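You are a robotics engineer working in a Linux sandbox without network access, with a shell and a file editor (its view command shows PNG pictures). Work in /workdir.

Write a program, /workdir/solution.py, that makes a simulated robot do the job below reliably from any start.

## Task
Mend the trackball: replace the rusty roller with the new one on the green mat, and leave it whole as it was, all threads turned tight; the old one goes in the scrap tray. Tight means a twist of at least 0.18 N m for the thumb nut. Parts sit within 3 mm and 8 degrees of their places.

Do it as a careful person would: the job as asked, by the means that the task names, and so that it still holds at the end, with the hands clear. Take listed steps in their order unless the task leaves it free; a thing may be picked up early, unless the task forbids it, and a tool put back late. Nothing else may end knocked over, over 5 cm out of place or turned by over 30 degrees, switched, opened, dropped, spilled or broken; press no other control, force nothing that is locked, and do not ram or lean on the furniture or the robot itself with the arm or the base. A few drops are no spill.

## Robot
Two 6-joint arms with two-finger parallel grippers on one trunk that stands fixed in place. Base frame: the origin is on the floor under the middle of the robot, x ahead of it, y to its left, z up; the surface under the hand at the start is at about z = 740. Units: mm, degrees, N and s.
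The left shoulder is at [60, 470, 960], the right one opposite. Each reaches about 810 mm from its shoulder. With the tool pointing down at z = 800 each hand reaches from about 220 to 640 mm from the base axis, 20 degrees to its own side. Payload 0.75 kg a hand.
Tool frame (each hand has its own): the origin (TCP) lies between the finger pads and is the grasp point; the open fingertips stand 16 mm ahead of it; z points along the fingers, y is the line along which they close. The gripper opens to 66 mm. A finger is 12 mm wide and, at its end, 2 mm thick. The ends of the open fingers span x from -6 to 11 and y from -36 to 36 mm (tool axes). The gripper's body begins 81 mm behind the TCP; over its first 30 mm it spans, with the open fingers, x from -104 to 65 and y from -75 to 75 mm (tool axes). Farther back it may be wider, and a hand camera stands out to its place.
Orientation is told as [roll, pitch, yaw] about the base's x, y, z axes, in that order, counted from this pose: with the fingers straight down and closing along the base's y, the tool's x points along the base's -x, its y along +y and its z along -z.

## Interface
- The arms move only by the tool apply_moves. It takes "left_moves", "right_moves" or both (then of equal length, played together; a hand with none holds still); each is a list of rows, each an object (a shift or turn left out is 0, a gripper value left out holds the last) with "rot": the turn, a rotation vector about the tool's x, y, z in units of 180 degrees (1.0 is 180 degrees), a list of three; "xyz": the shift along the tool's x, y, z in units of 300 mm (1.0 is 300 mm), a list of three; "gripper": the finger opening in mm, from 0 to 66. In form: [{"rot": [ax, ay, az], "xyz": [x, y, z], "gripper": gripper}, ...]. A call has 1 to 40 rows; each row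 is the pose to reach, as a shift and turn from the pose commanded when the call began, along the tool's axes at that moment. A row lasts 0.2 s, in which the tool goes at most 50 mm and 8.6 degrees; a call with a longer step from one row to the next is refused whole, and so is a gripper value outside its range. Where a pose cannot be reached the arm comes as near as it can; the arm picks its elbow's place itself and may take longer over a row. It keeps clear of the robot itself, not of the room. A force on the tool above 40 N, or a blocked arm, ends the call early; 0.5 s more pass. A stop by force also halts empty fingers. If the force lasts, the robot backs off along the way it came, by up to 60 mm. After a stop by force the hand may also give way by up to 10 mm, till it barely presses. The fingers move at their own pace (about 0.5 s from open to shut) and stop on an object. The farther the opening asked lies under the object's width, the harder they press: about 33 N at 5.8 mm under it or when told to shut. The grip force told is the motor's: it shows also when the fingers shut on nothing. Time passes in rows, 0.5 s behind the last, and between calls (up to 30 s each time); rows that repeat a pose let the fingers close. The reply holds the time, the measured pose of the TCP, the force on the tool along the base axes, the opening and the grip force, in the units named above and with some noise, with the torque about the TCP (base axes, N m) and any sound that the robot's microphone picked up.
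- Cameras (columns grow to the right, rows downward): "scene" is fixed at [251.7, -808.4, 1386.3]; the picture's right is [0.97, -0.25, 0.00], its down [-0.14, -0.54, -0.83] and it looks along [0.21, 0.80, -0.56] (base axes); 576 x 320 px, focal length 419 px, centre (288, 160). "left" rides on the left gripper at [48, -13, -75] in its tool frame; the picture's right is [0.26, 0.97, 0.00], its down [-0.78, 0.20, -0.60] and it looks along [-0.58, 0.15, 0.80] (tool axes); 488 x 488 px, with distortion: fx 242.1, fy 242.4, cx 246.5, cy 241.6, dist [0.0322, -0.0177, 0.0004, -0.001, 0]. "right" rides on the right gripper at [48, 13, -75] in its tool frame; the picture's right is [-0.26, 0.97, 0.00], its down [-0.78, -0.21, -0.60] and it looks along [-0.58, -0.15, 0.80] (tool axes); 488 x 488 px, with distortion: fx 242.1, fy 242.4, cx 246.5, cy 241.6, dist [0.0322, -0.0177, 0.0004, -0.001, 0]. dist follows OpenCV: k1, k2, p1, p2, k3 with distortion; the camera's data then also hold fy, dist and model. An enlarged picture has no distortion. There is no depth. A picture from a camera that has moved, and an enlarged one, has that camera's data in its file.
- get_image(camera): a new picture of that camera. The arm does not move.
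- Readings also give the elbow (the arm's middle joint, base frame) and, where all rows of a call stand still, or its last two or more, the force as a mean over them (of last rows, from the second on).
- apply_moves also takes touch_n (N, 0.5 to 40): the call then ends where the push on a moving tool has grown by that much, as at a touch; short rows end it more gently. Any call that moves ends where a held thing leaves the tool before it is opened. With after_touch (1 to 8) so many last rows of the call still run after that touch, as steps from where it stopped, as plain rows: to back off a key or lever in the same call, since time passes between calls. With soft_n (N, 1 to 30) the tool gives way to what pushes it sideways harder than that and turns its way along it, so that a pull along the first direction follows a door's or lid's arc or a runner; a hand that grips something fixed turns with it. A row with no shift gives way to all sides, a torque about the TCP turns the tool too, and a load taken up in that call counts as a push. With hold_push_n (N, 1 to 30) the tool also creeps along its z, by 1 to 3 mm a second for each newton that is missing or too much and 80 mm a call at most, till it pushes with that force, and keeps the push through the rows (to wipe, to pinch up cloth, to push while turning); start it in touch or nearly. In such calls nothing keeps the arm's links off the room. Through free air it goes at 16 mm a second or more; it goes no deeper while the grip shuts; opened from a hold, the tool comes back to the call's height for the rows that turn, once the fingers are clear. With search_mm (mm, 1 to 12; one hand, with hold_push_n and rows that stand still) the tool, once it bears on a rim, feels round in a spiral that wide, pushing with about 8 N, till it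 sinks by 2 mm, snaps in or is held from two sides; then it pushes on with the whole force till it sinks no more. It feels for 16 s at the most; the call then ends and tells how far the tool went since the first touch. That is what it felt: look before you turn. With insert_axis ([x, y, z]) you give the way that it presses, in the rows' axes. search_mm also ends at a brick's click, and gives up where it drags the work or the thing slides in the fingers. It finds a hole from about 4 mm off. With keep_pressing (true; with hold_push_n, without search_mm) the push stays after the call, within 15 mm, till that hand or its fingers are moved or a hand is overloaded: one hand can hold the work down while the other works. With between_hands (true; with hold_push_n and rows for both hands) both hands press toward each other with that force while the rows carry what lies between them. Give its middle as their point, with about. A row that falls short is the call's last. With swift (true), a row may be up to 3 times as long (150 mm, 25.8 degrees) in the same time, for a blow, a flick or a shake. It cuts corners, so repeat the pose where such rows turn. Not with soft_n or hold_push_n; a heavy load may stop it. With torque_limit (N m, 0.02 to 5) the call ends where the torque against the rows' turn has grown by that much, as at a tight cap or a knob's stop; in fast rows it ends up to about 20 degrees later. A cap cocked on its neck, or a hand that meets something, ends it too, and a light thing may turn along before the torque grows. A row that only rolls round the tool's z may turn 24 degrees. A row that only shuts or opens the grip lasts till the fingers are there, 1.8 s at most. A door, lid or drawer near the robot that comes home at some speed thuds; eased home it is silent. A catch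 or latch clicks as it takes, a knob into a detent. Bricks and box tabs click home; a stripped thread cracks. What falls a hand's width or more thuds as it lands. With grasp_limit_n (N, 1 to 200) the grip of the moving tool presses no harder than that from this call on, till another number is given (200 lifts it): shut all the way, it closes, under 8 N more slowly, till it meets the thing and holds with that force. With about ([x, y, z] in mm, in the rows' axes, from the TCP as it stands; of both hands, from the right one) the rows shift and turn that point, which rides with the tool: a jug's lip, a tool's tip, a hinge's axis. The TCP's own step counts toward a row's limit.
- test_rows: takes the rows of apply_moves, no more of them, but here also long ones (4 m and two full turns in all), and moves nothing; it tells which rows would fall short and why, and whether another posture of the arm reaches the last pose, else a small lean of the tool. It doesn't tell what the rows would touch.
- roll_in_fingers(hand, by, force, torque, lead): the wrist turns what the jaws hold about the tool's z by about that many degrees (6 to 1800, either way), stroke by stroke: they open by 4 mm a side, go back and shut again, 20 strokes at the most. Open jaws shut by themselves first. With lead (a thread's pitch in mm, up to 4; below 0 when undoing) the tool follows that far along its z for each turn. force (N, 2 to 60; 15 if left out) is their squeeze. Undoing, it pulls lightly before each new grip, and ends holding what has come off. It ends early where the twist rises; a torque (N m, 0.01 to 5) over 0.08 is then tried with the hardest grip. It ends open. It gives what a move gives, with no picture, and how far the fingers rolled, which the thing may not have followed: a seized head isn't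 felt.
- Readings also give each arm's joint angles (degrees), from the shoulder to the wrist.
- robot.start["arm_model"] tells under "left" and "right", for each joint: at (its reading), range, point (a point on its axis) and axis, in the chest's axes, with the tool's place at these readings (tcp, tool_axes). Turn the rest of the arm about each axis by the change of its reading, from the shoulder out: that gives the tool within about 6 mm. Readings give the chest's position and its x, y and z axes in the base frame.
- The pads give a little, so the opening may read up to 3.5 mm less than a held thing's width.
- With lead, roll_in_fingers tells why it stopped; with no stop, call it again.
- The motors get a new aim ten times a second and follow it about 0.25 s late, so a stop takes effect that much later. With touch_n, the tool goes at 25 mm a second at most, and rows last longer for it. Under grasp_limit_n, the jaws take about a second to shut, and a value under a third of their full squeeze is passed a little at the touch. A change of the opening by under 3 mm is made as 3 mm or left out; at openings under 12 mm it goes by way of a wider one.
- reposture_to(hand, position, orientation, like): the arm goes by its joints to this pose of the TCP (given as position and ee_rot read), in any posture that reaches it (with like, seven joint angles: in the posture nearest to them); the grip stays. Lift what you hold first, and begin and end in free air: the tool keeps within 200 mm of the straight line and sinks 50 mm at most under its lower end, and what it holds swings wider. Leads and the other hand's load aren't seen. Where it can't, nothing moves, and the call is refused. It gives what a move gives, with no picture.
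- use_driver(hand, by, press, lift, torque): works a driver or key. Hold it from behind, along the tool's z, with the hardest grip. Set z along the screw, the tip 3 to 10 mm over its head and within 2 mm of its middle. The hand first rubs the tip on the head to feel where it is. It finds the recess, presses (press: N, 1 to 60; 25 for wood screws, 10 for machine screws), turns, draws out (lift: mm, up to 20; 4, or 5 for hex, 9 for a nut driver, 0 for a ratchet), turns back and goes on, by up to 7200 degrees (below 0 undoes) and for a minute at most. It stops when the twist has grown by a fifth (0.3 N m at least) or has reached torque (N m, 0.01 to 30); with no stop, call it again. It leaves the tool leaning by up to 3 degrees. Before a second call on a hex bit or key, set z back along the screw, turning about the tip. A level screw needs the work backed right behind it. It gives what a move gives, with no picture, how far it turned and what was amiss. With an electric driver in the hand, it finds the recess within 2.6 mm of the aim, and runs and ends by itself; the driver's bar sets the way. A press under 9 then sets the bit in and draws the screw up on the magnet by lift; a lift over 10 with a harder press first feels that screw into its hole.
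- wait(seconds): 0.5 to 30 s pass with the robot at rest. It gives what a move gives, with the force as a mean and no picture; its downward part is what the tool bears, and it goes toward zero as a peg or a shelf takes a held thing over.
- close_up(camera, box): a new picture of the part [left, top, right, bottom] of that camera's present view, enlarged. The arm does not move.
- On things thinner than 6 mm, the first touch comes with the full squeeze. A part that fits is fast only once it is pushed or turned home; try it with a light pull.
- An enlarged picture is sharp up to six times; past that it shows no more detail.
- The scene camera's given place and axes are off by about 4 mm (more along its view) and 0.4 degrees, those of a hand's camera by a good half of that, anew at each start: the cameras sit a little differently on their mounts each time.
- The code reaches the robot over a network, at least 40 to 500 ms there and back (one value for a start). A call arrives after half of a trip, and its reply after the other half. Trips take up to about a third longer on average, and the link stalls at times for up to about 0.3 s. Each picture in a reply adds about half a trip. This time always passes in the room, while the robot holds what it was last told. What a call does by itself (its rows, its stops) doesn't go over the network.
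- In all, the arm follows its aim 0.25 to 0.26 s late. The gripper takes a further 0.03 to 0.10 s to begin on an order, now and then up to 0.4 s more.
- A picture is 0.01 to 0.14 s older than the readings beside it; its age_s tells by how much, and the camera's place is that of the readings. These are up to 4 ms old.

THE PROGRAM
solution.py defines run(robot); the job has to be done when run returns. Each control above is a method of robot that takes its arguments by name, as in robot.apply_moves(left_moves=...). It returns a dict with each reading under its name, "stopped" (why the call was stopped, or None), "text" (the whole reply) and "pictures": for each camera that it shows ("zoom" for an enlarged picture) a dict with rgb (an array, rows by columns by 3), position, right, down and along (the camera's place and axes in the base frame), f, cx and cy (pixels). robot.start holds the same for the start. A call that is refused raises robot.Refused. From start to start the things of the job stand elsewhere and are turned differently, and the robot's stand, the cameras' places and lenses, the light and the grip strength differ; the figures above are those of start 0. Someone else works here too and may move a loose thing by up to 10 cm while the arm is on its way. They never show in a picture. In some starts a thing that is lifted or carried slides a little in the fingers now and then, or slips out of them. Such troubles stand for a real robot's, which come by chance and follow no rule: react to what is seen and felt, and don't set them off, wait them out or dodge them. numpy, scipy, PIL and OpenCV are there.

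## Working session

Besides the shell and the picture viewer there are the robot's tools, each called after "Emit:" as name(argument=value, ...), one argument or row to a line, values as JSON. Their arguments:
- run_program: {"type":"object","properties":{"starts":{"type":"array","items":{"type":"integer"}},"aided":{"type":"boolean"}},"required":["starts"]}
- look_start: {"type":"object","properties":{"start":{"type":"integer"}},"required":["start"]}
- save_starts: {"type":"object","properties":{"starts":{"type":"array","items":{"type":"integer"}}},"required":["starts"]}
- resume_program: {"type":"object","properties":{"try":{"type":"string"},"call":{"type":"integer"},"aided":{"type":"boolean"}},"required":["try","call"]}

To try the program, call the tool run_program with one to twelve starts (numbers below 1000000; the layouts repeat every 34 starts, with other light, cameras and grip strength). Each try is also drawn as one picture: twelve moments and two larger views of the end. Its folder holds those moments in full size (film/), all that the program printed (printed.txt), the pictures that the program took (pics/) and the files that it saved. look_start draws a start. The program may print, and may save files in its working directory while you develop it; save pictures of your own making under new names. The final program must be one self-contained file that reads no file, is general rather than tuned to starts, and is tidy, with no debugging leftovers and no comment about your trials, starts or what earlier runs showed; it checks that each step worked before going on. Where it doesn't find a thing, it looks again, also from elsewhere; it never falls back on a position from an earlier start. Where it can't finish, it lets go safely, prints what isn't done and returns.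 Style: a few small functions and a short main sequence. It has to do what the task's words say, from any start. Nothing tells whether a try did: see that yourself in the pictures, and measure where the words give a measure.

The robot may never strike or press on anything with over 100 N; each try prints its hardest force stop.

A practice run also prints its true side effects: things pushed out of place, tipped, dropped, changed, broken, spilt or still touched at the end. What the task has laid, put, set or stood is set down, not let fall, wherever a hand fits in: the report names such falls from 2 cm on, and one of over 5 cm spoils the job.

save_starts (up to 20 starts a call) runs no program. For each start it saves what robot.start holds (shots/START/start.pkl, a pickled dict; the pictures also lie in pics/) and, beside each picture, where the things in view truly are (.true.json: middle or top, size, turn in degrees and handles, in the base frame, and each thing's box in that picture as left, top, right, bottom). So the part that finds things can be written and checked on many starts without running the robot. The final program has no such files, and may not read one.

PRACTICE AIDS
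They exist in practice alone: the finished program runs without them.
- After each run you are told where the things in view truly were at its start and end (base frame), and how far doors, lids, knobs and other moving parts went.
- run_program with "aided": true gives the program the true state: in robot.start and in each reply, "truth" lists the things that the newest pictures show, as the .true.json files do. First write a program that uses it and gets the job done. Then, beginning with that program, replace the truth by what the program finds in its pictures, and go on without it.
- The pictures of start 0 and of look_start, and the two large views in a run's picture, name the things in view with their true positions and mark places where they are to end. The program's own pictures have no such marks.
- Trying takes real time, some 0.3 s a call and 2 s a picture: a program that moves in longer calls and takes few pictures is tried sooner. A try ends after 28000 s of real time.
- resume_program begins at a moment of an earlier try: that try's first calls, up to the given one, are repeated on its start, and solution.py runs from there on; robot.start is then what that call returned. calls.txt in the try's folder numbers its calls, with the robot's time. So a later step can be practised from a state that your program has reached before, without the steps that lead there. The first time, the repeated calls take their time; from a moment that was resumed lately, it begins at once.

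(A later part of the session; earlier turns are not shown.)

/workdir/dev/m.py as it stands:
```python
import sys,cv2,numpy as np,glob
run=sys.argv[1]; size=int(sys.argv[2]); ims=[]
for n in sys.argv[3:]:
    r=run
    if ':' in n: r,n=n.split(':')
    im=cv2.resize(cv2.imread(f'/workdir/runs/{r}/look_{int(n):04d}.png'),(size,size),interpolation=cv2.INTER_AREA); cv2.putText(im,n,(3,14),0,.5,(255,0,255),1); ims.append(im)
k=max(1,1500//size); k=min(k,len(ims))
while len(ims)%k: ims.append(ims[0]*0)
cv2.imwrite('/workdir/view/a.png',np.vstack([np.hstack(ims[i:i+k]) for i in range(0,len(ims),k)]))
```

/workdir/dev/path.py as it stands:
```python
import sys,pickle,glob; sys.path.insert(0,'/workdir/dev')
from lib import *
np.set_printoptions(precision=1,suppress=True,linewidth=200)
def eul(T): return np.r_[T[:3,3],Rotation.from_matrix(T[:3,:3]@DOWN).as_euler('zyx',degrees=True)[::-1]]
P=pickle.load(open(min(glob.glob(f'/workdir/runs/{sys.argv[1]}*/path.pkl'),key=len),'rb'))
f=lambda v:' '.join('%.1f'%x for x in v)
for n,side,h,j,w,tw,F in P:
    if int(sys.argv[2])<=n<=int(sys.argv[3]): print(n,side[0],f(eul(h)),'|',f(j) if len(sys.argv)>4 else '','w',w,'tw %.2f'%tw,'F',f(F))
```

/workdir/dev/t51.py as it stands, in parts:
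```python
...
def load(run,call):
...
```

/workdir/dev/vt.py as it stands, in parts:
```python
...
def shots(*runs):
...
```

Emit:
run_program(
  starts=[38,41,44,63,66,67,68,69,70,71,86,87],
  aided=true,
)

```text
start 38: the program ran to its end; ended at 1646 s after 798 calls; force stops 0; side effects: none; picture: runs/039_start38/film.png
truly, at the start (base frame, mm): roller middle [288.0, -50.0, 753.0], turned 122.0 degrees; yellow ball middle [445.0, 30.0, 786.0], turned -90.0 degrees; trackball cover middle [445.0, 30.0, 799.0], turned -90.0 degrees; thumb nut middle [397.0, 78.0, 804.0], turned -90.0 degrees; thumb nut middle [493.0, -18.0, 804.0], turned -90.0 degrees; scrap tray top [459.0, -149.0, 751.0], turned 121.0 degrees; trackball case middle [445.0, 30.0, 777.0], turned -90.0 degrees; green mat middle [415.0, 30.0, 751.0], turned -90.0 degrees; scrap tray middle [459.0, -149.0, 758.0], turned 121.0 degrees; gamepad leaflet middle [719.0, 140.0, 873.0], turned -90.0 degrees; pink arcade button middle [505.0, 410.0, 756.0], turned 90.0 degrees
truly, at the end (base frame, mm): roller middle [437.0, 5.0, 769.0], turned 148.0 degrees; roller middle [478.0, 27.0, 769.0], turned -92.0 degrees; yellow ball middle [500.0, 170.0, 776.0], turned -79.0 degrees; trackball cover middle [385.0, 219.0, 753.0], turned -120.0 degrees; thumb nut middle [316.0, 24.0, 754.0], turned 79.0 degrees; thumb nut middle [325.0, -28.0, 754.0], turned 166.0 degrees; rusty roller middle [457.0, -150.0, 758.0], turned -112.0 degrees; scrap tray top [459.0, -149.0, 751.0], turned 121.0 degrees; yellow cloth middle [403.0, -397.0, 759.0], its own corners [[445.0, -499.0, 741.0], [429.0, -391.0, 741.0], [294.0, -309.0, 742.0], [481.0, -393.0, 742.0]], 25% lying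 open; pink arcade button middle [505.0, 410.0, 756.0], turned 90.0 degrees; pocket spray middle [305.0, -607.0, 783.0], turned -90.0 degrees; orange arcade button middle [505.0, 478.0, 756.0], turned 90.0 degrees; teal arcade button middle [577.0, 410.0, 756.0], turned 90.0 degrees; dusting brush middle [305.0, -670.0, 777.0], turned -90.0 degrees; white arcade button middle [577.0, 478.0, 756.0], turned 90.0 degrees; scrap tray middle [459.0, -149.0, 758.0], turned 121.0 degrees
The trackball is not mended: the new roller is not as it was.

start 41: the program ran to its end; ended at 2550 s after 1582 calls; force stops 0; side effects: none; picture: runs/039_start41/film.png
truly, at the start (base frame, mm): roller middle [378.0, 25.0, 753.0], turned -99.0 degrees; yellow ball middle [495.0, 80.0, 786.0], turned -90.0 degrees; trackball cover middle [495.0, 80.0, 799.0], turned -90.0 degrees; thumb nut middle [447.0, 128.0, 804.0], turned -90.0 degrees; thumb nut middle [543.0, 32.0, 804.0], turned -90.0 degrees; scrap tray top [462.0, -70.0, 751.0], turned -87.0 degrees; scrap tray middle [462.0, -70.0, 758.0], turned -87.0 degrees; trackball case middle [495.0, 80.0, 777.0], turned -90.0 degrees; green mat middle [465.0, 80.0, 751.0], turned -90.0 degrees; yellow cloth middle [453.0, -347.0, 759.0], its own corners [[495.0, -449.0, 741.0], [478.0, -341.0, 741.0], [344.0, -259.0, 742.0], [531.0, -343.0, 742.0]], 25% lying open; pink arcade button middle [555.0, 460.0, 756.0], turned 90.0 degrees; trackball leaflet middle [784.0, -247.0, 873.0], turned -91.0 degrees; gamepad leaflet middle [769.0, 190.0, 873.0], turned -90.0 degrees; teal arcade button middle [627.0, 460.0, 756.0], turned 90.0 degrees; orange arcade button middle [555.0, 528.0, 756.0], turned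 90.0 degrees
truly, at the end (base frame, mm): yellow ball middle [497.0, 81.0, 786.0], turned -103.0 degrees; trackball cover middle [498.0, 81.0, 799.0], turned -90.0 degrees; thumb nut middle [449.0, 129.0, 804.0], turned 69.0 degrees; thumb nut middle [365.0, 64.0, 760.0], turned -149.0 degrees; rusty roller middle [459.0, -68.0, 758.0], turned -146.0 degrees; scrap tray top [462.0, -70.0, 751.0], turned -87.0 degrees; pocket spray middle [355.0, -557.0, 783.0], turned -90.0 degrees; yellow cloth middle [453.0, -347.0, 759.0], its own corners [[495.0, -449.0, 741.0], [478.0, -341.0, 741.0], [344.0, -259.0, 742.0], [531.0, -343.0, 742.0]], 25% lying open; dusting brush middle [355.0, -620.0, 777.0], turned -90.0 degrees; pink arcade button middle [555.0, 460.0, 756.0], turned 90.0 degrees; orange arcade button middle [555.0, 528.0, 756.0], turned 90.0 degrees; blue spray cap middle [355.0, -683.0, 753.0], turned 90.0 degrees; teal arcade button middle [627.0, 460.0, 756.0], turned 90.0 degrees; white arcade button middle [627.0, 528.0, 756.0], turned 90.0 degrees; swab tube middle [355.0, -746.0, 780.0], turned -90.0 degrees; green mat middle [465.0, 80.0, 751.0], turned -90.0 degrees
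A thumb nut is tight at 0.38 N m.
The trackball is not mended: the thumb nut is not as it was.

start 44: the program ran to its end; ended at 2185 s after 1220 calls; force stops 0; side effects: none; picture: runs/039_start44/film.png
truly, at the start (base frame, mm): roller middle [415.0, 187.0, 753.0], turned 68.0 degrees; yellow ball middle [495.0, 80.0, 786.0], turned -90.0 degrees; trackball cover middle [495.0, 80.0, 799.0], turned -90.0 degrees; thumb nut middle [447.0, 128.0, 804.0], turned -90.0 degrees; thumb nut middle [543.0, 32.0, 804.0], turned -90.0 degrees; scrap tray top [358.0, 11.0, 751.0], turned 89.0 degrees; scrap tray middle [358.0, 11.0, 758.0], turned 89.0 degrees; trackball case middle [495.0, 80.0, 777.0], turned -90.0 degrees; green mat middle [465.0, 80.0, 751.0], turned -90.0 degrees; yellow cloth middle [453.0, -347.0, 759.0], its own corners [[495.0, -449.0, 741.0], [478.0, -341.0, 741.0], [344.0, -259.0, 742.0], [531.0, -343.0, 742.0]], 25% lying open; pink arcade button middle [555.0, 460.0, 756.0], turned 90.0 degrees
truly, at the end (base frame, mm): roller middle [522.0, 73.0, 769.0], turned -96.0 degrees; yellow ball middle [495.0, 76.0, 786.0], turned -111.0 degrees; trackball cover middle [496.0, 77.0, 799.0], turned -96.0 degrees; thumb nut middle [453.0, 129.0, 804.0], turned 12.0 degrees; thumb nut middle [538.0, 24.0, 804.0], turned 97.0 degrees; rusty roller middle [361.0, 10.0, 758.0], turned -51.0 degrees; scrap tray top [358.0, 11.0, 751.0], turned 89.0 degrees; pocket spray middle [355.0, -557.0, 783.0], turned -90.0 degrees; yellow cloth middle [453.0, -347.0, 759.0], its own corners [[495.0, -449.0, 741.0], [478.0, -341.0, 741.0], [344.0, -259.0, 742.0], [531.0, -343.0, 742.0]], 25% lying open; dusting brush middle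 [355.0, -620.0, 777.0], turned -90.0 degrees; blue spray cap middle [355.0, -683.0, 753.0], turned 90.0 degrees; swab tube middle [355.0, -746.0, 780.0], turned -90.0 degrees; green mat middle [465.0, 80.0, 751.0], turned -90.0 degrees; trackball case middle [495.0, 76.0, 777.0], turned -96.0 degrees
A thumb nut is tight at 0.29 N m.
A thumb nut is tight at 0.25 N m.

start 63: the program ran to its end; ended at 2049 s after 1263 calls; force stops 0; side effects: none; picture: runs/039_start63/film.png
truly, at the start (base frame, mm): roller middle [594.0, 134.0, 747.0], turned -126.0 degrees; yellow ball middle [445.0, 180.0, 786.0], turned -90.0 degrees; trackball cover middle [445.0, 180.0, 799.0], turned -90.0 degrees; thumb nut middle [397.0, 228.0, 804.0], turned -90.0 degrees; thumb nut middle [493.0, 132.0, 804.0], turned -90.0 degrees; scrap tray top [472.0, 20.0, 751.0], turned 41.0 degrees; scrap tray middle [472.0, 20.0, 758.0], turned 41.0 degrees; trackball case middle [445.0, 180.0, 777.0], turned -90.0 degrees; green mat middle [415.0, 180.0, 751.0], turned -90.0 degrees; yellow cloth middle [403.0, -247.0, 759.0], its own corners [[445.0, -349.0, 741.0], [428.0, -241.0, 741.0], [294.0, -159.0, 742.0], [481.0, -243.0, 742.0]], 25% lying open; trackball leaflet middle [719.0, -145.0, 873.0], turned -90.0 degrees
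truly, at the end (base frame, mm): yellow ball middle [443.0, 184.0, 786.0], turned -102.0 degrees; trackball cover middle [443.0, 184.0, 799.0], turned -90.0 degrees; thumb nut middle [395.0, 232.0, 804.0], turned 49.0 degrees; thumb nut middle [491.0, 136.0, 804.0], turned 65.0 degrees; rusty roller middle [471.0, 25.0, 758.0], turned -84.0 degrees; scrap tray top [472.0, 20.0, 751.0], turned 41.0 degrees; pocket spray middle [305.0, -457.0, 783.0], turned -90.0 degrees; dusting brush middle [305.0, -520.0, 777.0], turned -90.0 degrees; yellow cloth middle [403.0, -247.0, 759.0], its own corners [[445.0, -349.0, 741.0], [428.0, -241.0, 741.0], [294.0, -159.0, 742.0], [481.0, -243.0, 742.0]], 25% lying open; blue spray cap middle [305.0, -583.0, 753.0], turned 90.0 degrees; swab tube middle [305.0, -646.0, 780.0], turned -90.0 degrees; pink arcade button middle [505.0, 560.0, 756.0], turned 90.0 degrees; trackball case middle [443.0, 184.0, 777.0], turned -90.0 degrees; green mat middle [416.0, 180.0, 751.0], turned -90.0 degrees; black tray middle [470.0, -575.0, 754.0], turned -90.0 degrees; orange arcade button middle [505.0, 628.0, 756.0], turned 90.0 degrees
A thumb nut is tight at 0.22 N m.
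A thumb nut is tight at 0.38 N m.

start 66: the program ran to its end; ended at 1957 s after 1262 calls; force stops 0; side effects: none; picture: runs/039_start66/film.png
truly, at the start (base frame, mm): roller middle [393.0, -156.0, 753.0], turned -47.0 degrees; yellow ball middle [445.0, 80.0, 786.0], turned -90.0 degrees; trackball cover middle [445.0, 80.0, 799.0], turned -90.0 degrees; thumb nut middle [397.0, 128.0, 804.0], turned -90.0 degrees; thumb nut middle [493.0, 32.0, 804.0], turned -90.0 degrees; scrap tray top [420.0, -80.0, 751.0], turned 178.0 degrees; scrap tray middle [420.0, -80.0, 758.0], turned 178.0 degrees; yellow cloth middle [403.0, -347.0, 759.0], its own corners [[445.0, -449.0, 741.0], [428.0, -341.0, 741.0], [294.0, -259.0, 742.0], [481.0, -343.0, 742.0]], 25% lying open; trackball case middle [445.0, 80.0, 777.0], turned -90.0 degrees; green mat middle [415.0, 80.0, 751.0], turned -90.0 degrees; trackball leaflet middle [688.0, -246.0, 873.0], turned -89.0 degrees
truly, at the end (base frame, mm): yellow ball middle [446.0, 78.0, 786.0], turned -93.0 degrees; trackball cover middle [446.0, 77.0, 799.0], turned -94.0 degrees; thumb nut middle [401.0, 128.0, 804.0], turned -68.0 degrees; thumb nut middle [491.0, 27.0, 804.0], turned -6.0 degrees; rusty roller middle [415.0, -76.0, 758.0], turned -122.0 degrees; scrap tray top [420.0, -80.0, 751.0], turned 178.0 degrees; yellow cloth middle [403.0, -347.0, 759.0], its own corners [[445.0, -449.0, 741.0], [428.0, -341.0, 741.0], [294.0, -259.0, 742.0], [481.0, -343.0, 742.0]], 25% lying open; pocket spray middle [305.0, -557.0, 783.0], turned -90.0 degrees; pink arcade button middle [505.0, 460.0, 756.0], turned 90.0 degrees; dusting brush middle [305.0, -620.0, 777.0], turned -90.0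 degrees; teal arcade button middle [577.0, 460.0, 756.0], turned 90.0 degrees; white arcade button middle [577.0, 528.0, 756.0], turned 90.0 degrees; blue spray cap middle [305.0, -683.0, 753.0], turned 90.0 degrees; yellow arcade button middle [649.0, 460.0, 756.0], turned 90.0 degrees; scrap tray middle [420.0, -80.0, 758.0], turned 178.0 degrees; trackball leaflet middle [688.0, -246.0, 873.0], turned -89.0 degrees
A thumb nut is tight at 0.40 N m.
A thumb nut is tight at 0.30 N m.

start 67: the program ran to its end; ended at 1836 s after 965 calls; force stops 0; side effects: none; picture: runs/039_start67/film.png
truly, at the start (base frame, mm): roller middle [342.0, 148.0, 753.0], turned 46.0 degrees; yellow ball middle [495.0, 180.0, 786.0], turned -90.0 degrees; trackball cover middle [495.0, 180.0, 799.0], turned -90.0 degrees; thumb nut middle [447.0, 228.0, 804.0], turned -90.0 degrees; thumb nut middle [543.0, 132.0, 804.0], turned -90.0 degrees; scrap tray top [485.0, 24.0, 751.0], turned 69.0 degrees; scrap tray middle [485.0, 24.0, 758.0], turned 69.0 degrees; trackball case middle [495.0, 180.0, 777.0], turned -90.0 degrees; green mat middle [465.0, 180.0, 751.0], turned -90.0 degrees; yellow cloth middle [453.0, -247.0, 759.0], its own corners [[495.0, -349.0, 741.0], [478.0, -241.0, 741.0], [344.0, -159.0, 742.0], [531.0, -243.0, 742.0]], 25% lying open; pink arcade button middle [555.0, 560.0, 756.0], turned 90.0 degrees; teal arcade button middle [627.0, 560.0, 756.0], turned 90.0 degrees; orange arcade button middle [555.0, 628.0, 756.0], turned 90.0 degrees; gamepad leaflet middle [769.0, 290.0, 873.0], turned -90.0 degrees
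truly, at the end (base frame, mm): roller middle [481.0, 202.0, 769.0], turned -151.0 degrees; yellow ball middle [494.0, 179.0, 786.0], turned -90.0 degrees; trackball cover middle [494.0, 179.0, 799.0], turned -91.0 degrees; thumb nut middle [447.0, 227.0, 804.0], turned 72.0 degrees; thumb nut middle [541.0, 130.0, 804.0], turned 70.0 degrees; rusty roller middle [482.0, 22.0, 758.0], turned -54.0 degrees; scrap tray top [485.0, 24.0, 751.0], turned 69.0 degrees; pocket spray middle [355.0, -457.0, 783.0], turned -90.0 degrees; dusting brush middle [355.0, -520.0, 777.0], turned -90.0 degrees; blue spray cap middle [355.0, -583.0, 753.0], turned 90.0 degrees; yellow cloth middle [453.0, -247.0, 759.0], its own corners [[495.0, -349.0, 741.0], [478.0, -241.0, 741.0], [344.0, -159.0, 742.0], [531.0, -243.0, 742.0]], 25% lying open; swab tube middle [355.0, -646.0, 780.0], turned -90.0 degrees; pink arcade button middle [555.0, 560.0, 756.0], turned 90.0 degrees; green mat middle [465.0, 180.0, 751.0], turned -90.0 degrees; trackball case middle [494.0, 179.0, 777.0], turned -91.0 degrees; black tray middle [520.0, -575.0, 754.0], turned -90.0 degrees
A thumb nut is tight at 0.38 N m.
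A thumb nut is tight at 0.27 N m.

start 68: the program ran to its end; ended at 2081 s after 1060 calls; force stops 0; side effects: none; picture: runs/039_start68/film.png
truly, at the start (base frame, mm): roller middle [582.0, 75.0, 747.0], turned 110.0 degrees; yellow ball middle [445.0, 80.0, 786.0], turned -90.0 degrees; trackball cover middle [445.0, 80.0, 799.0], turned -90.0 degrees; thumb nut middle [397.0, 128.0, 804.0], turned -90.0 degrees; thumb nut middle [493.0, 32.0, 804.0], turned -90.0 degrees; scrap tray top [392.0, -163.0, 751.0], turned 175.0 degrees; scrap tray middle [392.0, -163.0, 758.0], turned 175.0 degrees; yellow cloth middle [403.0, -347.0, 759.0], its own corners [[445.0, -449.0, 741.0], [429.0, -341.0, 741.0], [294.0, -259.0, 742.0], [481.0, -343.0, 742.0]], 25% lying open; trackball case middle [445.0, 80.0, 777.0], turned -90.0 degrees; green mat middle [415.0, 80.0, 751.0], turned -90.0 degrees; trackball leaflet middle [719.0, -245.0, 873.0], turned -90.0 degrees; gamepad leaflet middle [719.0, 190.0, 873.0], turned -90.0 degrees
truly, at the end (base frame, mm): yellow ball middle [446.0, 74.0, 786.0], turned -94.0 degrees; trackball cover middle [445.0, 74.0, 799.0], turned -95.0 degrees; thumb nut middle [402.0, 126.0, 804.0], turned 57.0 degrees; thumb nut middle [490.0, 22.0, 804.0], turned -9.0 degrees; rusty roller middle [393.0, -162.0, 758.0], turned -114.0 degrees; scrap tray top [392.0, -163.0, 751.0], turned 175.0 degrees; yellow cloth middle [403.0, -347.0, 759.0], its own corners [[445.0, -449.0, 741.0], [429.0, -341.0, 741.0], [294.0, -259.0, 742.0], [481.0, -343.0, 742.0]], 25% lying open; pocket spray middle [305.0, -557.0, 783.0], turned -90.0 degrees; pink arcade button middle [505.0, 460.0, 756.0], turned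 90.0 degrees; dusting brush middle [305.0, -620.0, 777.0], turned -90.0 degrees; orange arcade button middle [505.0, 528.0, 756.0], turned 90.0 degrees; scrap tray middle [392.0, -163.0, 758.0], turned 175.0 degrees; teal arcade button middle [577.0, 460.0, 756.0], turned 90.0 degrees; white arcade button middle [577.0, 528.0, 756.0], turned 90.0 degrees; blue spray cap middle [305.0, -683.0, 753.0], turned 90.0 degrees; yellow arcade button middle [649.0, 460.0, 756.0], turned 90.0 degrees
A thumb nut is tight at 0.43 N m.
A thumb nut is tight at 0.29 N m.

start 69: the program ran to its end; ended at 1953 s after 999 calls; force stops 0; side effects: none; picture: runs/039_start69/film.png
truly, at the start (base frame, mm): roller middle [287.0, -133.0, 753.0], turned 69.0 degrees; yellow ball middle [395.0, -20.0, 786.0], turned -90.0 degrees; trackball cover middle [395.0, -20.0, 799.0], turned -90.0 degrees; thumb nut middle [347.0, 28.0, 804.0], turned -90.0 degrees; thumb nut middle [443.0, -68.0, 804.0], turned -90.0 degrees; scrap tray top [414.0, -200.0, 751.0], turned -80.0 degrees; trackball case middle [395.0, -20.0, 777.0], turned -90.0 degrees; scrap tray middle [414.0, -200.0, 758.0], turned -80.0 degrees; green mat middle [365.0, -20.0, 751.0], turned -90.0 degrees; yellow cloth middle [353.0, -447.0, 759.0], its own corners [[395.0, -549.0, 741.0], [378.0, -441.0, 741.0], [244.0, -359.0, 742.0], [431.0, -443.0, 742.0]], 25% lying open; gamepad leaflet middle [669.0, 90.0, 873.0], turned -90.0 degrees; trackball leaflet middle [669.0, -345.0, 873.0], turned -90.0 degrees; pink arcade button middle [455.0, 360.0, 756.0], turned 90.0 degrees
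truly, at the end (base frame, mm): yellow ball middle [398.0, -22.0, 786.0], turned -89.0 degrees; trackball cover middle [397.0, -22.0, 799.0], turned -90.0 degrees; thumb nut middle [350.0, 25.0, 804.0], turned 51.0 degrees; thumb nut middle [446.0, -70.0, 804.0], turned 58.0 degrees; rusty roller middle [415.0, -202.0, 758.0], turned 40.0 degrees; scrap tray top [414.0, -200.0, 751.0], turned -80.0 degrees; yellow cloth middle [353.0, -447.0, 759.0], its own corners [[395.0, -549.0, 741.0], [378.0, -441.0, 741.0], [244.0, -359.0, 742.0], [431.0, -443.0, 742.0]], 25% lying open; scrap tray middle [414.0, -200.0, 758.0], turned -80.0 degrees; pocket spray middle [255.0, -657.0, 783.0], turned -90.0 degrees; yellow arcade button middle [599.0, 360.0, 756.0], turned 90.0 degrees; trackball leaflet middle [669.0, -345.0, 873.0], turned -90.0 degrees; dusting brush middle [255.0, -720.0, 777.0], turned -90.0 degrees
A thumb nut is tight at 0.45 N m.
A thumb nut is tight at 0.29 N m.

start 70: the program ran to its end; ended at 1780 s after 1080 calls; force stops 0; side effects: none; picture: runs/039_start70/film.png
truly, at the start (base frame, mm): roller middle [276.0, -216.0, 753.0], turned 89.0 degrees; yellow ball middle [395.0, -20.0, 786.0], turned -90.0 degrees; trackball cover middle [395.0, -20.0, 799.0], turned -90.0 degrees; thumb nut middle [347.0, 28.0, 804.0], turned -90.0 degrees; thumb nut middle [443.0, -68.0, 804.0], turned -90.0 degrees; scrap tray top [466.0, -174.0, 751.0], turned 109.0 degrees; scrap tray middle [466.0, -174.0, 758.0], turned 109.0 degrees; yellow cloth middle [353.0, -447.0, 759.0], its own corners [[395.0, -549.0, 741.0], [378.0, -441.0, 741.0], [244.0, -359.0, 742.0], [431.0, -443.0, 742.0]], 25% lying open; trackball case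 middle [395.0, -20.0, 777.0], turned -90.0 degrees; green mat middle [365.0, -20.0, 751.0], turned -90.0 degrees; trackball leaflet middle [669.0, -345.0, 873.0], turned -90.0 degrees
truly, at the end (base frame, mm): yellow ball middle [395.0, -22.0, 786.0], turned -93.0 degrees; trackball cover middle [395.0, -22.0, 799.0], turned -92.0 degrees; thumb nut middle [349.0, 27.0, 804.0], turned 62.0 degrees; thumb nut middle [442.0, -72.0, 804.0], turned 47.0 degrees; rusty roller middle [463.0, -173.0, 758.0], turned 52.0 degrees; scrap tray top [466.0, -174.0, 751.0], turned 109.0 degrees; yellow cloth middle [353.0, -447.0, 759.0], its own corners [[395.0, -549.0, 741.0], [378.0, -441.0, 741.0], [244.0, -359.0, 742.0], [431.0, -443.0, 742.0]], 25% lying open; pocket spray middle [255.0, -657.0, 783.0], turned -90.0 degrees; scrap tray middle [466.0, -174.0, 758.0], turned 109.0 degrees; trackball leaflet middle [669.0, -345.0, 873.0], turned -90.0 degrees; dusting brush middle [255.0, -720.0, 777.0], turned -90.0 degrees
A thumb nut is tight at 0.30 N m.
A thumb nut is tight at 0.31 N m.

start 71: the program ran to its end; ended at 1642 s after 1062 calls; force stops 0; side effects: none; picture: runs/039_start71/film.png
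truly, at the start (base frame, mm): roller middle [314.0, 75.0, 746.0], turned -122.0 degrees; yellow ball middle [495.0, 130.0, 786.0], turned -90.0 degrees; trackball cover middle [495.0, 130.0, 799.0], turned -90.0 degrees; thumb nut middle [447.0, 178.0, 804.0], turned -90.0 degrees; thumb nut middle [543.0, 82.0, 804.0], turned -90.0 degrees; scrap tray top [535.0, -35.0, 751.0], turned 34.0 degrees; trackball case middle [495.0, 130.0, 777.0], turned -90.0 degrees; green mat middle [465.0, 130.0, 751.0], turned -90.0 degrees; pink arcade button middle [555.0, 510.0, 756.0], turned 90.0 degrees; scrap tray middle [535.0, -35.0, 758.0], turned 34.0 degrees; yellow cloth middle [453.0, -297.0, 759.0], its own corners [[495.0, -399.0, 741.0], [479.0, -291.0, 741.0], [344.0, -209.0, 742.0], [531.0, -293.0, 742.0]], 25% lying open; teal arcade button middle [627.0, 510.0, 756.0], turned 90.0 degrees; gamepad leaflet middle [769.0, 240.0, 873.0], turned -90.0 degrees
truly, at the end (base frame, mm): roller middle [519.0, 120.0, 769.0], turned -98.0 degrees; yellow ball middle [493.0, 124.0, 786.0], turned -111.0 degrees; trackball cover middle [493.0, 123.0, 799.0], turned -97.0 degrees; thumb nut middle [451.0, 178.0, 804.0], turned 63.0 degrees; thumb nut middle [534.0, 70.0, 804.0], turned 8.0 degrees; rusty roller middle [533.0, -36.0, 758.0], turned -94.0 degrees; scrap tray top [535.0, -35.0, 751.0], turned 34.0 degrees; pocket spray middle [355.0, -507.0, 783.0], turned -90.0 degrees; dusting brush middle [355.0, -570.0, 777.0], turned -90.0 degrees; yellow cloth middle [453.0, -297.0, 759.0], its own corners [[495.0, -399.0, 741.0], [479.0, -291.0, 741.0], [344.0, -209.0, 742.0], [531.0, -293.0, 742.0]], 25% lying open; blue spray cap middle [355.0, -633.0, 753.0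], turned 90.0 degrees; swab tube middle [355.0, -696.0, 780.0], turned -90.0 degrees; green mat middle [465.0, 130.0, 751.0], turned -90.0 degrees; trackball case middle [493.0, 124.0, 777.0], turned -98.0 degrees; black tray middle [520.0, -625.0, 754.0], turned -90.0 degrees; red tube cap middle [355.0, -759.0, 750.0], turned 90.0 degrees
A thumb nut is tight at 0.36 N m.
A thumb nut is tight at 0.30 N m.

start 86: the program ran to its end; ended at 1690 s after 1019 calls; force stops 0; side effects: none; picture: runs/039_start86/film.png
truly, at the start (base frame, mm): roller middle [321.0, 72.0, 753.0], turned 72.0 degrees; yellow ball middle [445.0, 130.0, 786.0], turned -90.0 degrees; trackball cover middle [445.0, 130.0, 799.0], turned -90.0 degrees; thumb nut middle [397.0, 178.0, 804.0], turned -90.0 degrees; thumb nut middle [493.0, 82.0, 804.0], turned -90.0 degrees; scrap tray top [451.0, -50.0, 751.0], turned -29.0 degrees; scrap tray middle [451.0, -50.0, 758.0], turned -29.0 degrees; trackball case middle [445.0, 130.0, 777.0], turned -90.0 degrees; green mat middle [415.0, 130.0, 751.0], turned -90.0 degrees; yellow cloth middle [403.0, -297.0, 759.0], its own corners [[445.0, -399.0, 741.0], [428.0, -291.0, 741.0], [294.0, -209.0, 742.0], [481.0, -293.0, 742.0]], 25% lying open; trackball leaflet middle [719.0, -195.0, 873.0], turned -90.0 degrees; pink arcade button middle [505.0, 510.0, 756.0], turned 90.0 degrees
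truly, at the end (base frame, mm): yellow ball middle [446.0, 128.0, 786.0], turned -75.0 degrees; trackball cover middle [445.0, 128.0, 799.0], turned -90.0 degrees; thumb nut middle [494.0, 80.0, 804.0], turned 90.0 degrees; rusty roller middle [447.0, -50.0, 758.0], turned -122.0 degrees; scrap tray top [451.0, -50.0, 751.0], turned -29.0 degrees; pocket spray middle [305.0, -507.0, 783.0], turned -90.0 degrees; yellow cloth middle [403.0, -297.0, 759.0], its own corners [[445.0, -399.0, 741.0], [428.0, -291.0, 741.0], [294.0, -209.0, 742.0], [481.0, -293.0, 742.0]], 25% lying open; dusting brush middle [305.0, -570.0, 777.0], turned -90.0 degrees; blue spray cap middle [305.0, -633.0, 753.0], turned 90.0 degrees; swab tube middle [305.0, -696.0, 780.0], turned -90.0 degrees; trackball case middle [446.0, 128.0, 777.0], turned -90.0 degrees; green mat middle [415.0, 130.0, 751.0], turned -90.0 degrees; black tray middle [470.0, -625.0, 754.0], turned -90.0 degrees; blue arcade button middle [649.0, 578.0, 756.0], turned 90.0 degrees
A thumb nut is tight at 0.30 N m.
A thumb nut is tight at 0.32 N m.

start 87: the program ran to its end; ended at 1947 s after 1315 calls; force stops 0; side effects: none; picture: runs/039_start87/film.png
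truly, at the start (base frame, mm): roller middle [391.0, -122.0, 753.0], turned -108.0 degrees; yellow ball middle [445.0, 80.0, 786.0], turned -90.0 degrees; trackball cover middle [445.0, 80.0, 799.0], turned -90.0 degrees; thumb nut middle [397.0, 128.0, 804.0], turned -90.0 degrees; thumb nut middle [493.0, 32.0, 804.0], turned -90.0 degrees; scrap tray top [504.0, -98.0, 751.0], turned -97.0 degrees; scrap tray middle [504.0, -98.0, 758.0], turned -97.0 degrees; trackball case middle [445.0, 80.0, 777.0], turned -90.0 degrees; green mat middle [415.0, 80.0, 751.0], turned -90.0 degrees; yellow cloth middle [403.0, -347.0, 759.0], its own corners [[445.0, -449.0, 741.0], [428.0, -341.0, 741.0], [294.0, -259.0, 742.0], [481.0, -343.0, 742.0]], 25% lying open; trackball leaflet middle [722.0, -248.0, 873.0], turned -89.0 degrees; gamepad leaflet middle [719.0, 190.0, 873.0], turned -90.0 degrees
truly, at the end (base frame, mm): yellow ball middle [447.0, 74.0, 786.0], turned -81.0 degrees; trackball cover middle [446.0, 74.0, 799.0], turned -97.0 degrees; thumb nut middle [489.0, 21.0, 804.0], turned 156.0 degrees; rusty roller middle [500.0, -102.0, 758.0], turned -128.0 degrees; scrap tray top [504.0, -98.0, 751.0], turned -97.0 degrees; yellow cloth middle [403.0, -347.0, 759.0], its own corners [[445.0, -449.0, 741.0], [428.0, -341.0, 741.0], [294.0, -259.0, 742.0], [481.0, -343.0, 742.0]], 25% lying open; pocket spray middle [305.0, -557.0, 783.0], turned -90.0 degrees; pink arcade button middle [505.0, 460.0, 756.0], turned 90.0 degrees; orange arcade button middle [505.0, 528.0, 756.0], turned 90.0 degrees; dusting brush middle [305.0, -620.0, 777.0], turned -90.0 degrees; teal arcade button middle [577.0, 460.0, 756.0], turned 90.0 degrees; white arcade button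 middle [577.0, 528.0, 756.0], turned 90.0 degrees; blue spray cap middle [305.0, -683.0, 753.0], turned 90.0 degrees; yellow arcade button middle [649.0, 460.0, 756.0], turned 90.0 degrees; blue arcade button middle [649.0, 528.0, 756.0], turned 90.0 degrees; scrap tray middle [504.0, -98.0, 758.0], turned -97.0 degrees
A thumb nut is tight at 0.32 N m.
A thumb nut is tight at 0.24 N m.
```

```bash
cd /workdir; ls runs | grep -E "^03[78]" | head -30 | tr '\n' ' '; for d in runs/039_*; do echo == $d; grep TROUBLE $d/notes.txt | cut -c9-90; done; grep -A32 -m1 "bring.*new roller" runs/039_start38/notes.txt | cut -c1-150
```

```text
== runs/039_start38
524 the new roller is not as it was
544 the new roller is not as it was
563 the new roller is not as it was
585 the new roller is not as it was
656 the fingers did not close on the new roller
678 the new roller is not as it was
702 the new roller is not as it was
741 the new roller is not as it was
762 the new roller is not as it was
790 the new roller is not as it was
== runs/039_start41
511 the rusty roller is not as it was
562 the scrap tray is not where it was
610 the scrap tray is not where it was
1264 the left arm was stopped: stopped in row 2 (left hand): the held thing left t
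1380 the thumb nut is not as it was
1405 the thumb nut is not as it was
1429 the thumb nut is not as it was
1453 the thumb nut is not as it was
1476 the thumb nut is not as it was
1500 the thumb nut is not as it was
1524 the thumb nut is not as it was
1548 the thumb nut is not as it was
1573 the thumb nut is not as it was
== runs/039_start44
== runs/039_start63
1005 the thumb nut does not go down into its place
== runs/039_start66
687 the thumb nut is not as it was
== runs/039_start67
== runs/039_start68
== runs/039_start69
586 the thumb nut is not as it was
== runs/039_start70
== runs/039_start71
== runs/039_start86
== runs/039_start87
bring 487 new roller r
  see 490 case  [36.4 -1.9  0.  -2.2] true [36.  -2.  30.5] -92.0 0
  see 492 new roller  NOT FOUND true [ 22.  -25.   22.5] 148.0 11
  see 494 new roller  NOT FOUND true [ 22.  -25.   22.5] 148.0 11
  see 497 new roller  NOT FOUND true [  42.  -180.    11.5] -112.0 11
  tri 497 new roller -0.34 z-8.9 s0; -> [-127.2  -80.1    0.    -0.     0.   -58.5] true [  42.  -180.    11.5] -112.0 11
  see 504 new roller  NOT FOUND true [ 22.  -25.   22.5] 148.0 11
  see 506 new roller  NOT FOUND true [ 22.  -25.   22.5] 148.0 11
   jump 508 [ 0.7 -0.   1.5]
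  see 508 new roller  [ 29.8 -48.8   8.  -98.5] true [ 22.  -25.   22.5] 148.0 11
  tri 508 new roller -0.25 z4.5 s15; -0.19 z1.1 s24; -> [ 34.  -56.    8.   -0.    0.  -78.5] true [ 22.  -25.   22.5] 148.0 11
  see 515 new roller  [ 81.9 -17.4   8.  -12.5] true [63.  -3.  22.5] -92.0 11
  see 517 new roller  NOT FOUND true [63.  -3.  22.5] -92.0 11
  see 520 new roller  [ 82.1 -14.9   8.  -10.5] true [63.  -3.  22.5] -92.0 11
  tri 520 new roller -0.31 z21.0 s-8; 0.11 z7.8 s0; -> [ 81.9 -17.6   8.   -0.    0.  -12.5] true [63.  -3.  22.5] -92.0 11
  -> left cost 34.5 save 11.5 [  0.5  -0.3   4.5  -8.  -15.  180. ]
surround 520 new roller l
  see 524 new roller  NOT FOUND true [63.  -3.  22.5] -92.0 11
TROUBLE 524 the new roller is not as it was
free_hand 524 l
bring 531 new roller l
  see 534 case  [36.4 -2.  -0.1 -2.2] true [36.  -2.  30.5] -92.0 0
  see 536 new roller  [ 81.5 -18.4   8.    5.5] true [63.  -3.  22.5] -92.0 11
  see 538 new roller  [84.1  3.6  8.  -8.5] true [63.  -3.  22.5] -92.0 11
  see 540 new roller  [ 81.9 -14.3   8.  -10.5] true [63.  -3.  22.5] -92.0 11
  tri 540 new roller 0.04 z7.4 s-4; -0.02 z8.9 s13; 0.01 z1.8 s0; -> [ 81.5 -16.8   8.   -0.    0.  -12.5] true [63.  -3.  22.5] -92.0 11
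  -> left cost 30.1 save 7.4 [  0.3  -0.1   5.5  -4.  -15.  180. ]
surround 540 new roller l
  see 544 new roller  NOT FOUND true [63.  -3.  22.5] -92.0 11
TROUBLE 544 the new roller is not as it was
free_hand 544 l
bring 549 new roller l
  see 552 case  [36.4 -2.   0.  -2.2] true [36.  -2.  30.5] -92.0 0
```

```bash
cd /workdir; grep "new roller" runs/039_start38/notes.txt | head -5 | cut -c1-150; python3 - <<'E'
import pickle
S=pickle.load(open('/workdir/runs/039_start38/shots.pkl','rb'))
last=None
for s in S:
    r=[(tuple(c[:3]),y) for n,c,y,t in s[-1] if n=='roller' and c[2]<765]
    if r and r!=last: print(s[0],r); last=r
    elif r and 480<s[0]<520: print(s[0],'seen')
E
python3 dev/m.py 039_start38 400 492 494 499 502 504 511 515 520
```

```text
  see 46 new roller  [-127.5  -80.3    0.   -58. ] true [-127.   -80.     6.5] 122.0 0
  see 48 new roller  [-127.1  -79.8    0.   -60. ] true [-127.   -80.     6.5] 122.0 0
  see 50 new roller  [-126.5  -80.5    0.   -58. ] true [-127.   -80.     6.5] 122.0 0
  tri 50 new roller 0.47 z-0.1 s-1; -> [-127.2  -80.1    0.    -0.     0.   -58.5] true [-127.   -80.     6.5] 122.0 0
bring 487 new roller r
1 [((288.0, -50.0, 753.0), 122.0)]
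77 [((112.0, -112.0, 52.0), -133.0)]
483 seen
485 seen
487 seen
490 seen
492 seen
494 seen
497 seen
499 seen
501 seen
504 seen
506 seen
508 seen
510 seen
512 seen
515 seen
517 seen[ WARN:0@0.045] global loadsave.cpp:275 findDecoder imread_('/workdir/runs/039_start38/look_0502.png'): can't open/read file: check file path/integrity
Traceback (most recent call last):
  File "/workdir/dev/m.py", line 6, in <module>
    im=cv2.resize(cv2.imread(f'/workdir/runs/{r}/look_{int(n):04d}.png'),(size,size),interpolation=cv2.INTER_AREA); cv2.putText(im,n,(3,14),0,.5,(255,0,255),1); ims.append(im)
cv2.error: OpenCV(4.12.0) /io/opencv/modules/imgproc/src/resize.cpp:4208: error: (-215:Assertion failed) !ssize.empty() in function 'resize'
```

View /workdir/view/a.png

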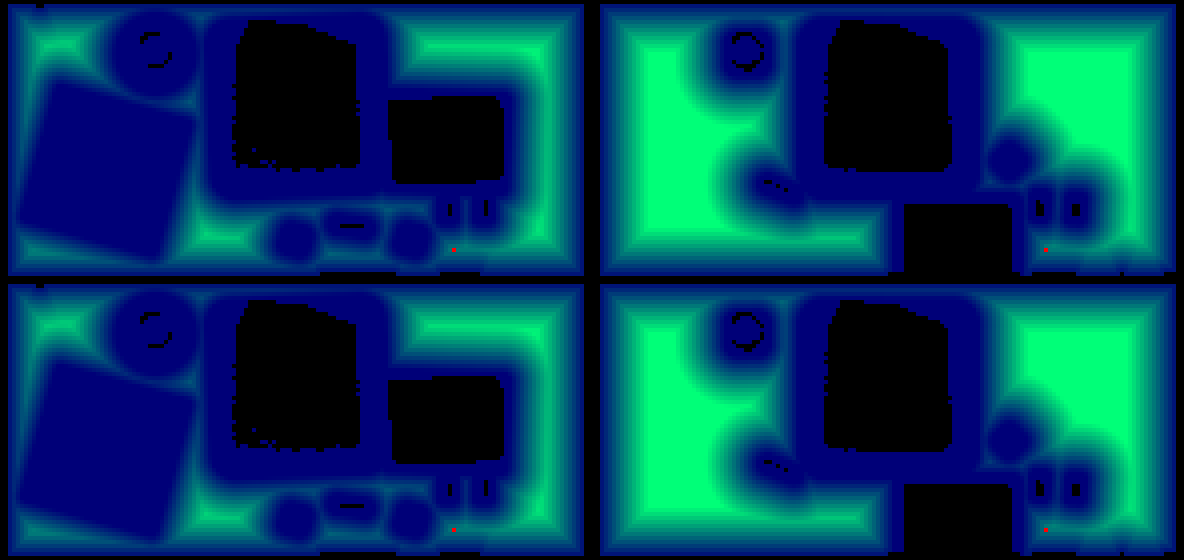

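```bash
cd /workdir; python3 - <<'E'
import pickle
S=pickle.load(open('/workdir/runs/039_start38/shots.pkl','rb'))
st,calls=pickle.load(open('/workdir/runs/039_start38/log.pkl','rb'))
for s in S:
    if 40<s[0]<100: print(s[0],s[1],calls[s[0]-1][2]['time'],s[4][:3,3].round(),[(tuple(c[:3]),y) for n,c,y,t in s[-1] if n=='roller' and c[2]<765])
E
cat runs/039_start38/printed.txt | cut -c1-300; python3 dev/path.py 039_start38 49 78 | cut -c1-80; ls runs/039_start38/look_00[5-7]*
```

```text
The trackball is not mended: the new roller is not as it was.
49 r -127.8 -81.6 87.1 -0.3 0.1 -38.9 |  w 65.9 tw 0.04 F 1.9 4.2 1.2
51 r -87.4 -430.6 248.6 -0.2 0.6 -0.1 |  w 65.9 tw -0.02 F -0.5 -0.2 -8.1
52 l 81.2 142.9 88.1 0.3 0.4 -34.3 |  w 65.9 tw 0.04 F -14.5 11.3 -1.3
54 l -85.1 369.7 253.3 0.1 -0.0 -0.3 |  w 65.9 tw -0.03 F 5.4 -2.2 0.9
55 r -70.6 -172.4 87.3 -0.3 0.3 48.4 |  w 65.9 tw -0.04 F -7.8 -8.6 -0.2
57 r -70.4 -171.6 86.8 -0.3 0.4 148.5 |  w 65.9 tw 0.00 F -4.3 -5.1 -1.8
59 r -87.3 -430.7 249.1 -0.3 0.5 0.1 |  w 65.9 tw 0.00 F 0.4 -0.6 -3.9
60 l 30.5 2.6 115.1 0.2 0.2 -48.7 |  w 65.9 tw -0.02 F -4.4 5.7 1.1
62 l -18.4 48.8 92.6 0.2 0.2 -49.3 |  w 65.9 tw -0.01 F 8.1 -9.2 -2.7
64 l -18.9 49.8 91.5 0.4 0.3 -49.3 |  w 65.9 tw 0.02 F 2.5 -1.5 -2.1
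65 l -18.2 48.2 89.4 -0.0 0.0 -50.1 |  w 38.2 tw 0.01 F 4.2 -4.1 2.7
67 l -17.8 48.2 71.5 0.0 -0.0 -49.4 |  w 38.2 tw -0.04 F 1.8 -1.6 1.2
68 l -17.7 47.6 69.3 -0.1 -0.1 -49.3 |  w 38.2 tw 0.01 F 4.5 -6.0 0.6
69 l -17.7 48.5 66.4 0.1 0.0 -49.3 |  w 38.2 tw -0.01 F -5.7 7.4 -1.6
70 l -17.5 47.7 62.5 -0.0 -0.0 -49.3 |  w 38.2 tw 0.00 F 9.3 -11.2 1.1
71 l -19.4 49.1 59.6 0.1 0.2 -49.3 |  w 38.2 tw 0.04 F -4.5 7.7 -1.7
72 l -18.0 47.6 55.5 -0.1 -0.1 -49.3 |  w 38.2 tw -0.01 F -1.1 0.9 0.0
73 l -18.6 48.9 54.2 0.2 0.2 -49.3 |  w 38.2 tw -0.01 F -2.6 3.2 -1.2
74 l -18.2 48.4 54.5 0.1 0.1 -49.3 |  w 38.2 tw -0.01 F -2.0 2.2 -1.1
75 l -17.0 46.7 54.9 -0.3 -0.4 -48.7 |  w 36.0 tw 0.02 F 2.3 -3.0 -1.1
76 l -17.1 46.6 55.3 -0.3 -0.4 -49.0 |  w 36.0 tw 0.08 F 2.8 -3.9 -0.9
78 l -17.4 47.2 55.1 -0.2 -0.3 -49.2 |  w 36.0 tw 0.01 F -0.2 -1.0 -0.7
runs/039_start38/look_0050.png
runs/039_start38/look_0053.png
runs/039_start38/look_0056.png
runs/039_start38/look_0058.png
runs/039_start38/look_0061.png
runs/039_start38/look_0063.png
runs/039_start38/look_0066.png
runs/039_start38/look_0077.pngTraceback (most recent call last):
  File "<stdin>", line 5, in <module>
KeyError: 'time'
```

```bash
cd /workdir; python3 - <<'E'
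import pickle
S=pickle.load(open('/workdir/runs/039_start38/shots.pkl','rb'))
for s in S:
    if s[0]<90: print(s[0],s[1][0],[(tuple(c[:3]),y) for n,c,y,t in s[-1] if n=='roller' and c[2]<765],end='; ')
E
echo; sed -n '46,80p' runs/039_start38/calls.txt | cut -c1-60 | awk 'NR%3==0'; python3 dev/m.py 039_start38 380 50 56 58 61 63 66 77 79
```

```text
1 l [((288.0, -50.0, 753.0), 122.0)]; 2 r [((288.0, -50.0, 753.0), 122.0)]; 7 l [((288.0, -50.0, 753.0), 122.0)]; 9 l [((288.0, -50.0, 753.0), 122.0)]; 11 l [((288.0, -50.0, 753.0), 122.0)]; 13 l [((288.0, -50.0, 753.0), 122.0)]; 15 l [((288.0, -50.0, 753.0), 122.0)]; 17 l [((288.0, -50.0, 753.0), 122.0)]; 19 l [((288.0, -50.0, 753.0), 122.0)]; 21 l [((288.0, -50.0, 753.0), 122.0)]; 24 r [((288.0, -50.0, 753.0), 122.0)]; 26 r [((288.0, -50.0, 753.0), 122.0)]; 28 r [((288.0, -50.0, 753.0), 122.0)]; 30 r [((288.0, -50.0, 753.0), 122.0)]; 32 r [((288.0, -50.0, 753.0), 122.0)]; 34 r [((288.0, -50.0, 753.0), 122.0)]; 36 r [((288.0, -50.0, 753.0), 122.0)]; 38 r [((288.0, -50.0, 753.0), 122.0)]; 41 l [((288.0, -50.0, 753.0), 122.0)]; 44 r [((288.0, -50.0, 753.0), 122.0)]; 46 r [((288.0, -50.0, 753.0), 122.0)]; 48 r [((288.0, -50.0, 753.0), 122.0)]; 50 r [((288.0, -50.0, 753.0), 122.0)]; 53 l [((288.0, -50.0, 753.0), 122.0)]; 56 r [((288.0, -50.0, 753.0), 122.0)]; 58 r [((288.0, -50.0, 753.0), 122.0)]; 61 l [((288.0, -50.0, 753.0), 122.0)]; 63 l [((288.0, -50.0, 753.0), 122.0)]; 66 l [((288.0, -50.0, 753.0), 122.0)]; 77 l [((112.0, -112.0, 52.0), -133.0)]; 80 l [((112.0, -112.0, 52.0), -133.0)]; 85 l [((112.0, -112.0, 52.0), -133.0)]; 87 l [((112.0, -112.0, 52.0), -133.0)]; 89 l [((112.0, -112.0, 52.0), -133.0)]; 
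48 155.5 s get_image
51 171.8 s apply_moves
54 181.6 s apply_moves
57 189.3 s apply_moves
60 200.5 s apply_moves
63 202.5 s get_image
66 205.6 s get_image
69 209.4 s apply_moves
72 213.2 s apply_moves
75 219.2 s apply_moves
78 226.7 s apply_moves[ WARN:0@0.072] global loadsave.cpp:275 findDecoder imread_('/workdir/runs/039_start38/look_0079.png'): can't open/read file: check file path/integrity
Traceback (most recent call last):
  File "/workdir/dev/m.py", line 6, in <module>
    im=cv2.resize(cv2.imread(f'/workdir/runs/{r}/look_{int(n):04d}.png'),(size,size),interpolation=cv2.INTER_AREA); cv2.putText(im,n,(3,14),0,.5,(255,0,255),1); ims.append(im)
cv2.error: OpenCV(4.12.0) /io/opencv/modules/imgproc/src/resize.cpp:4208: error: (-215:Assertion failed) !ssize.empty() in function 'resize'
```

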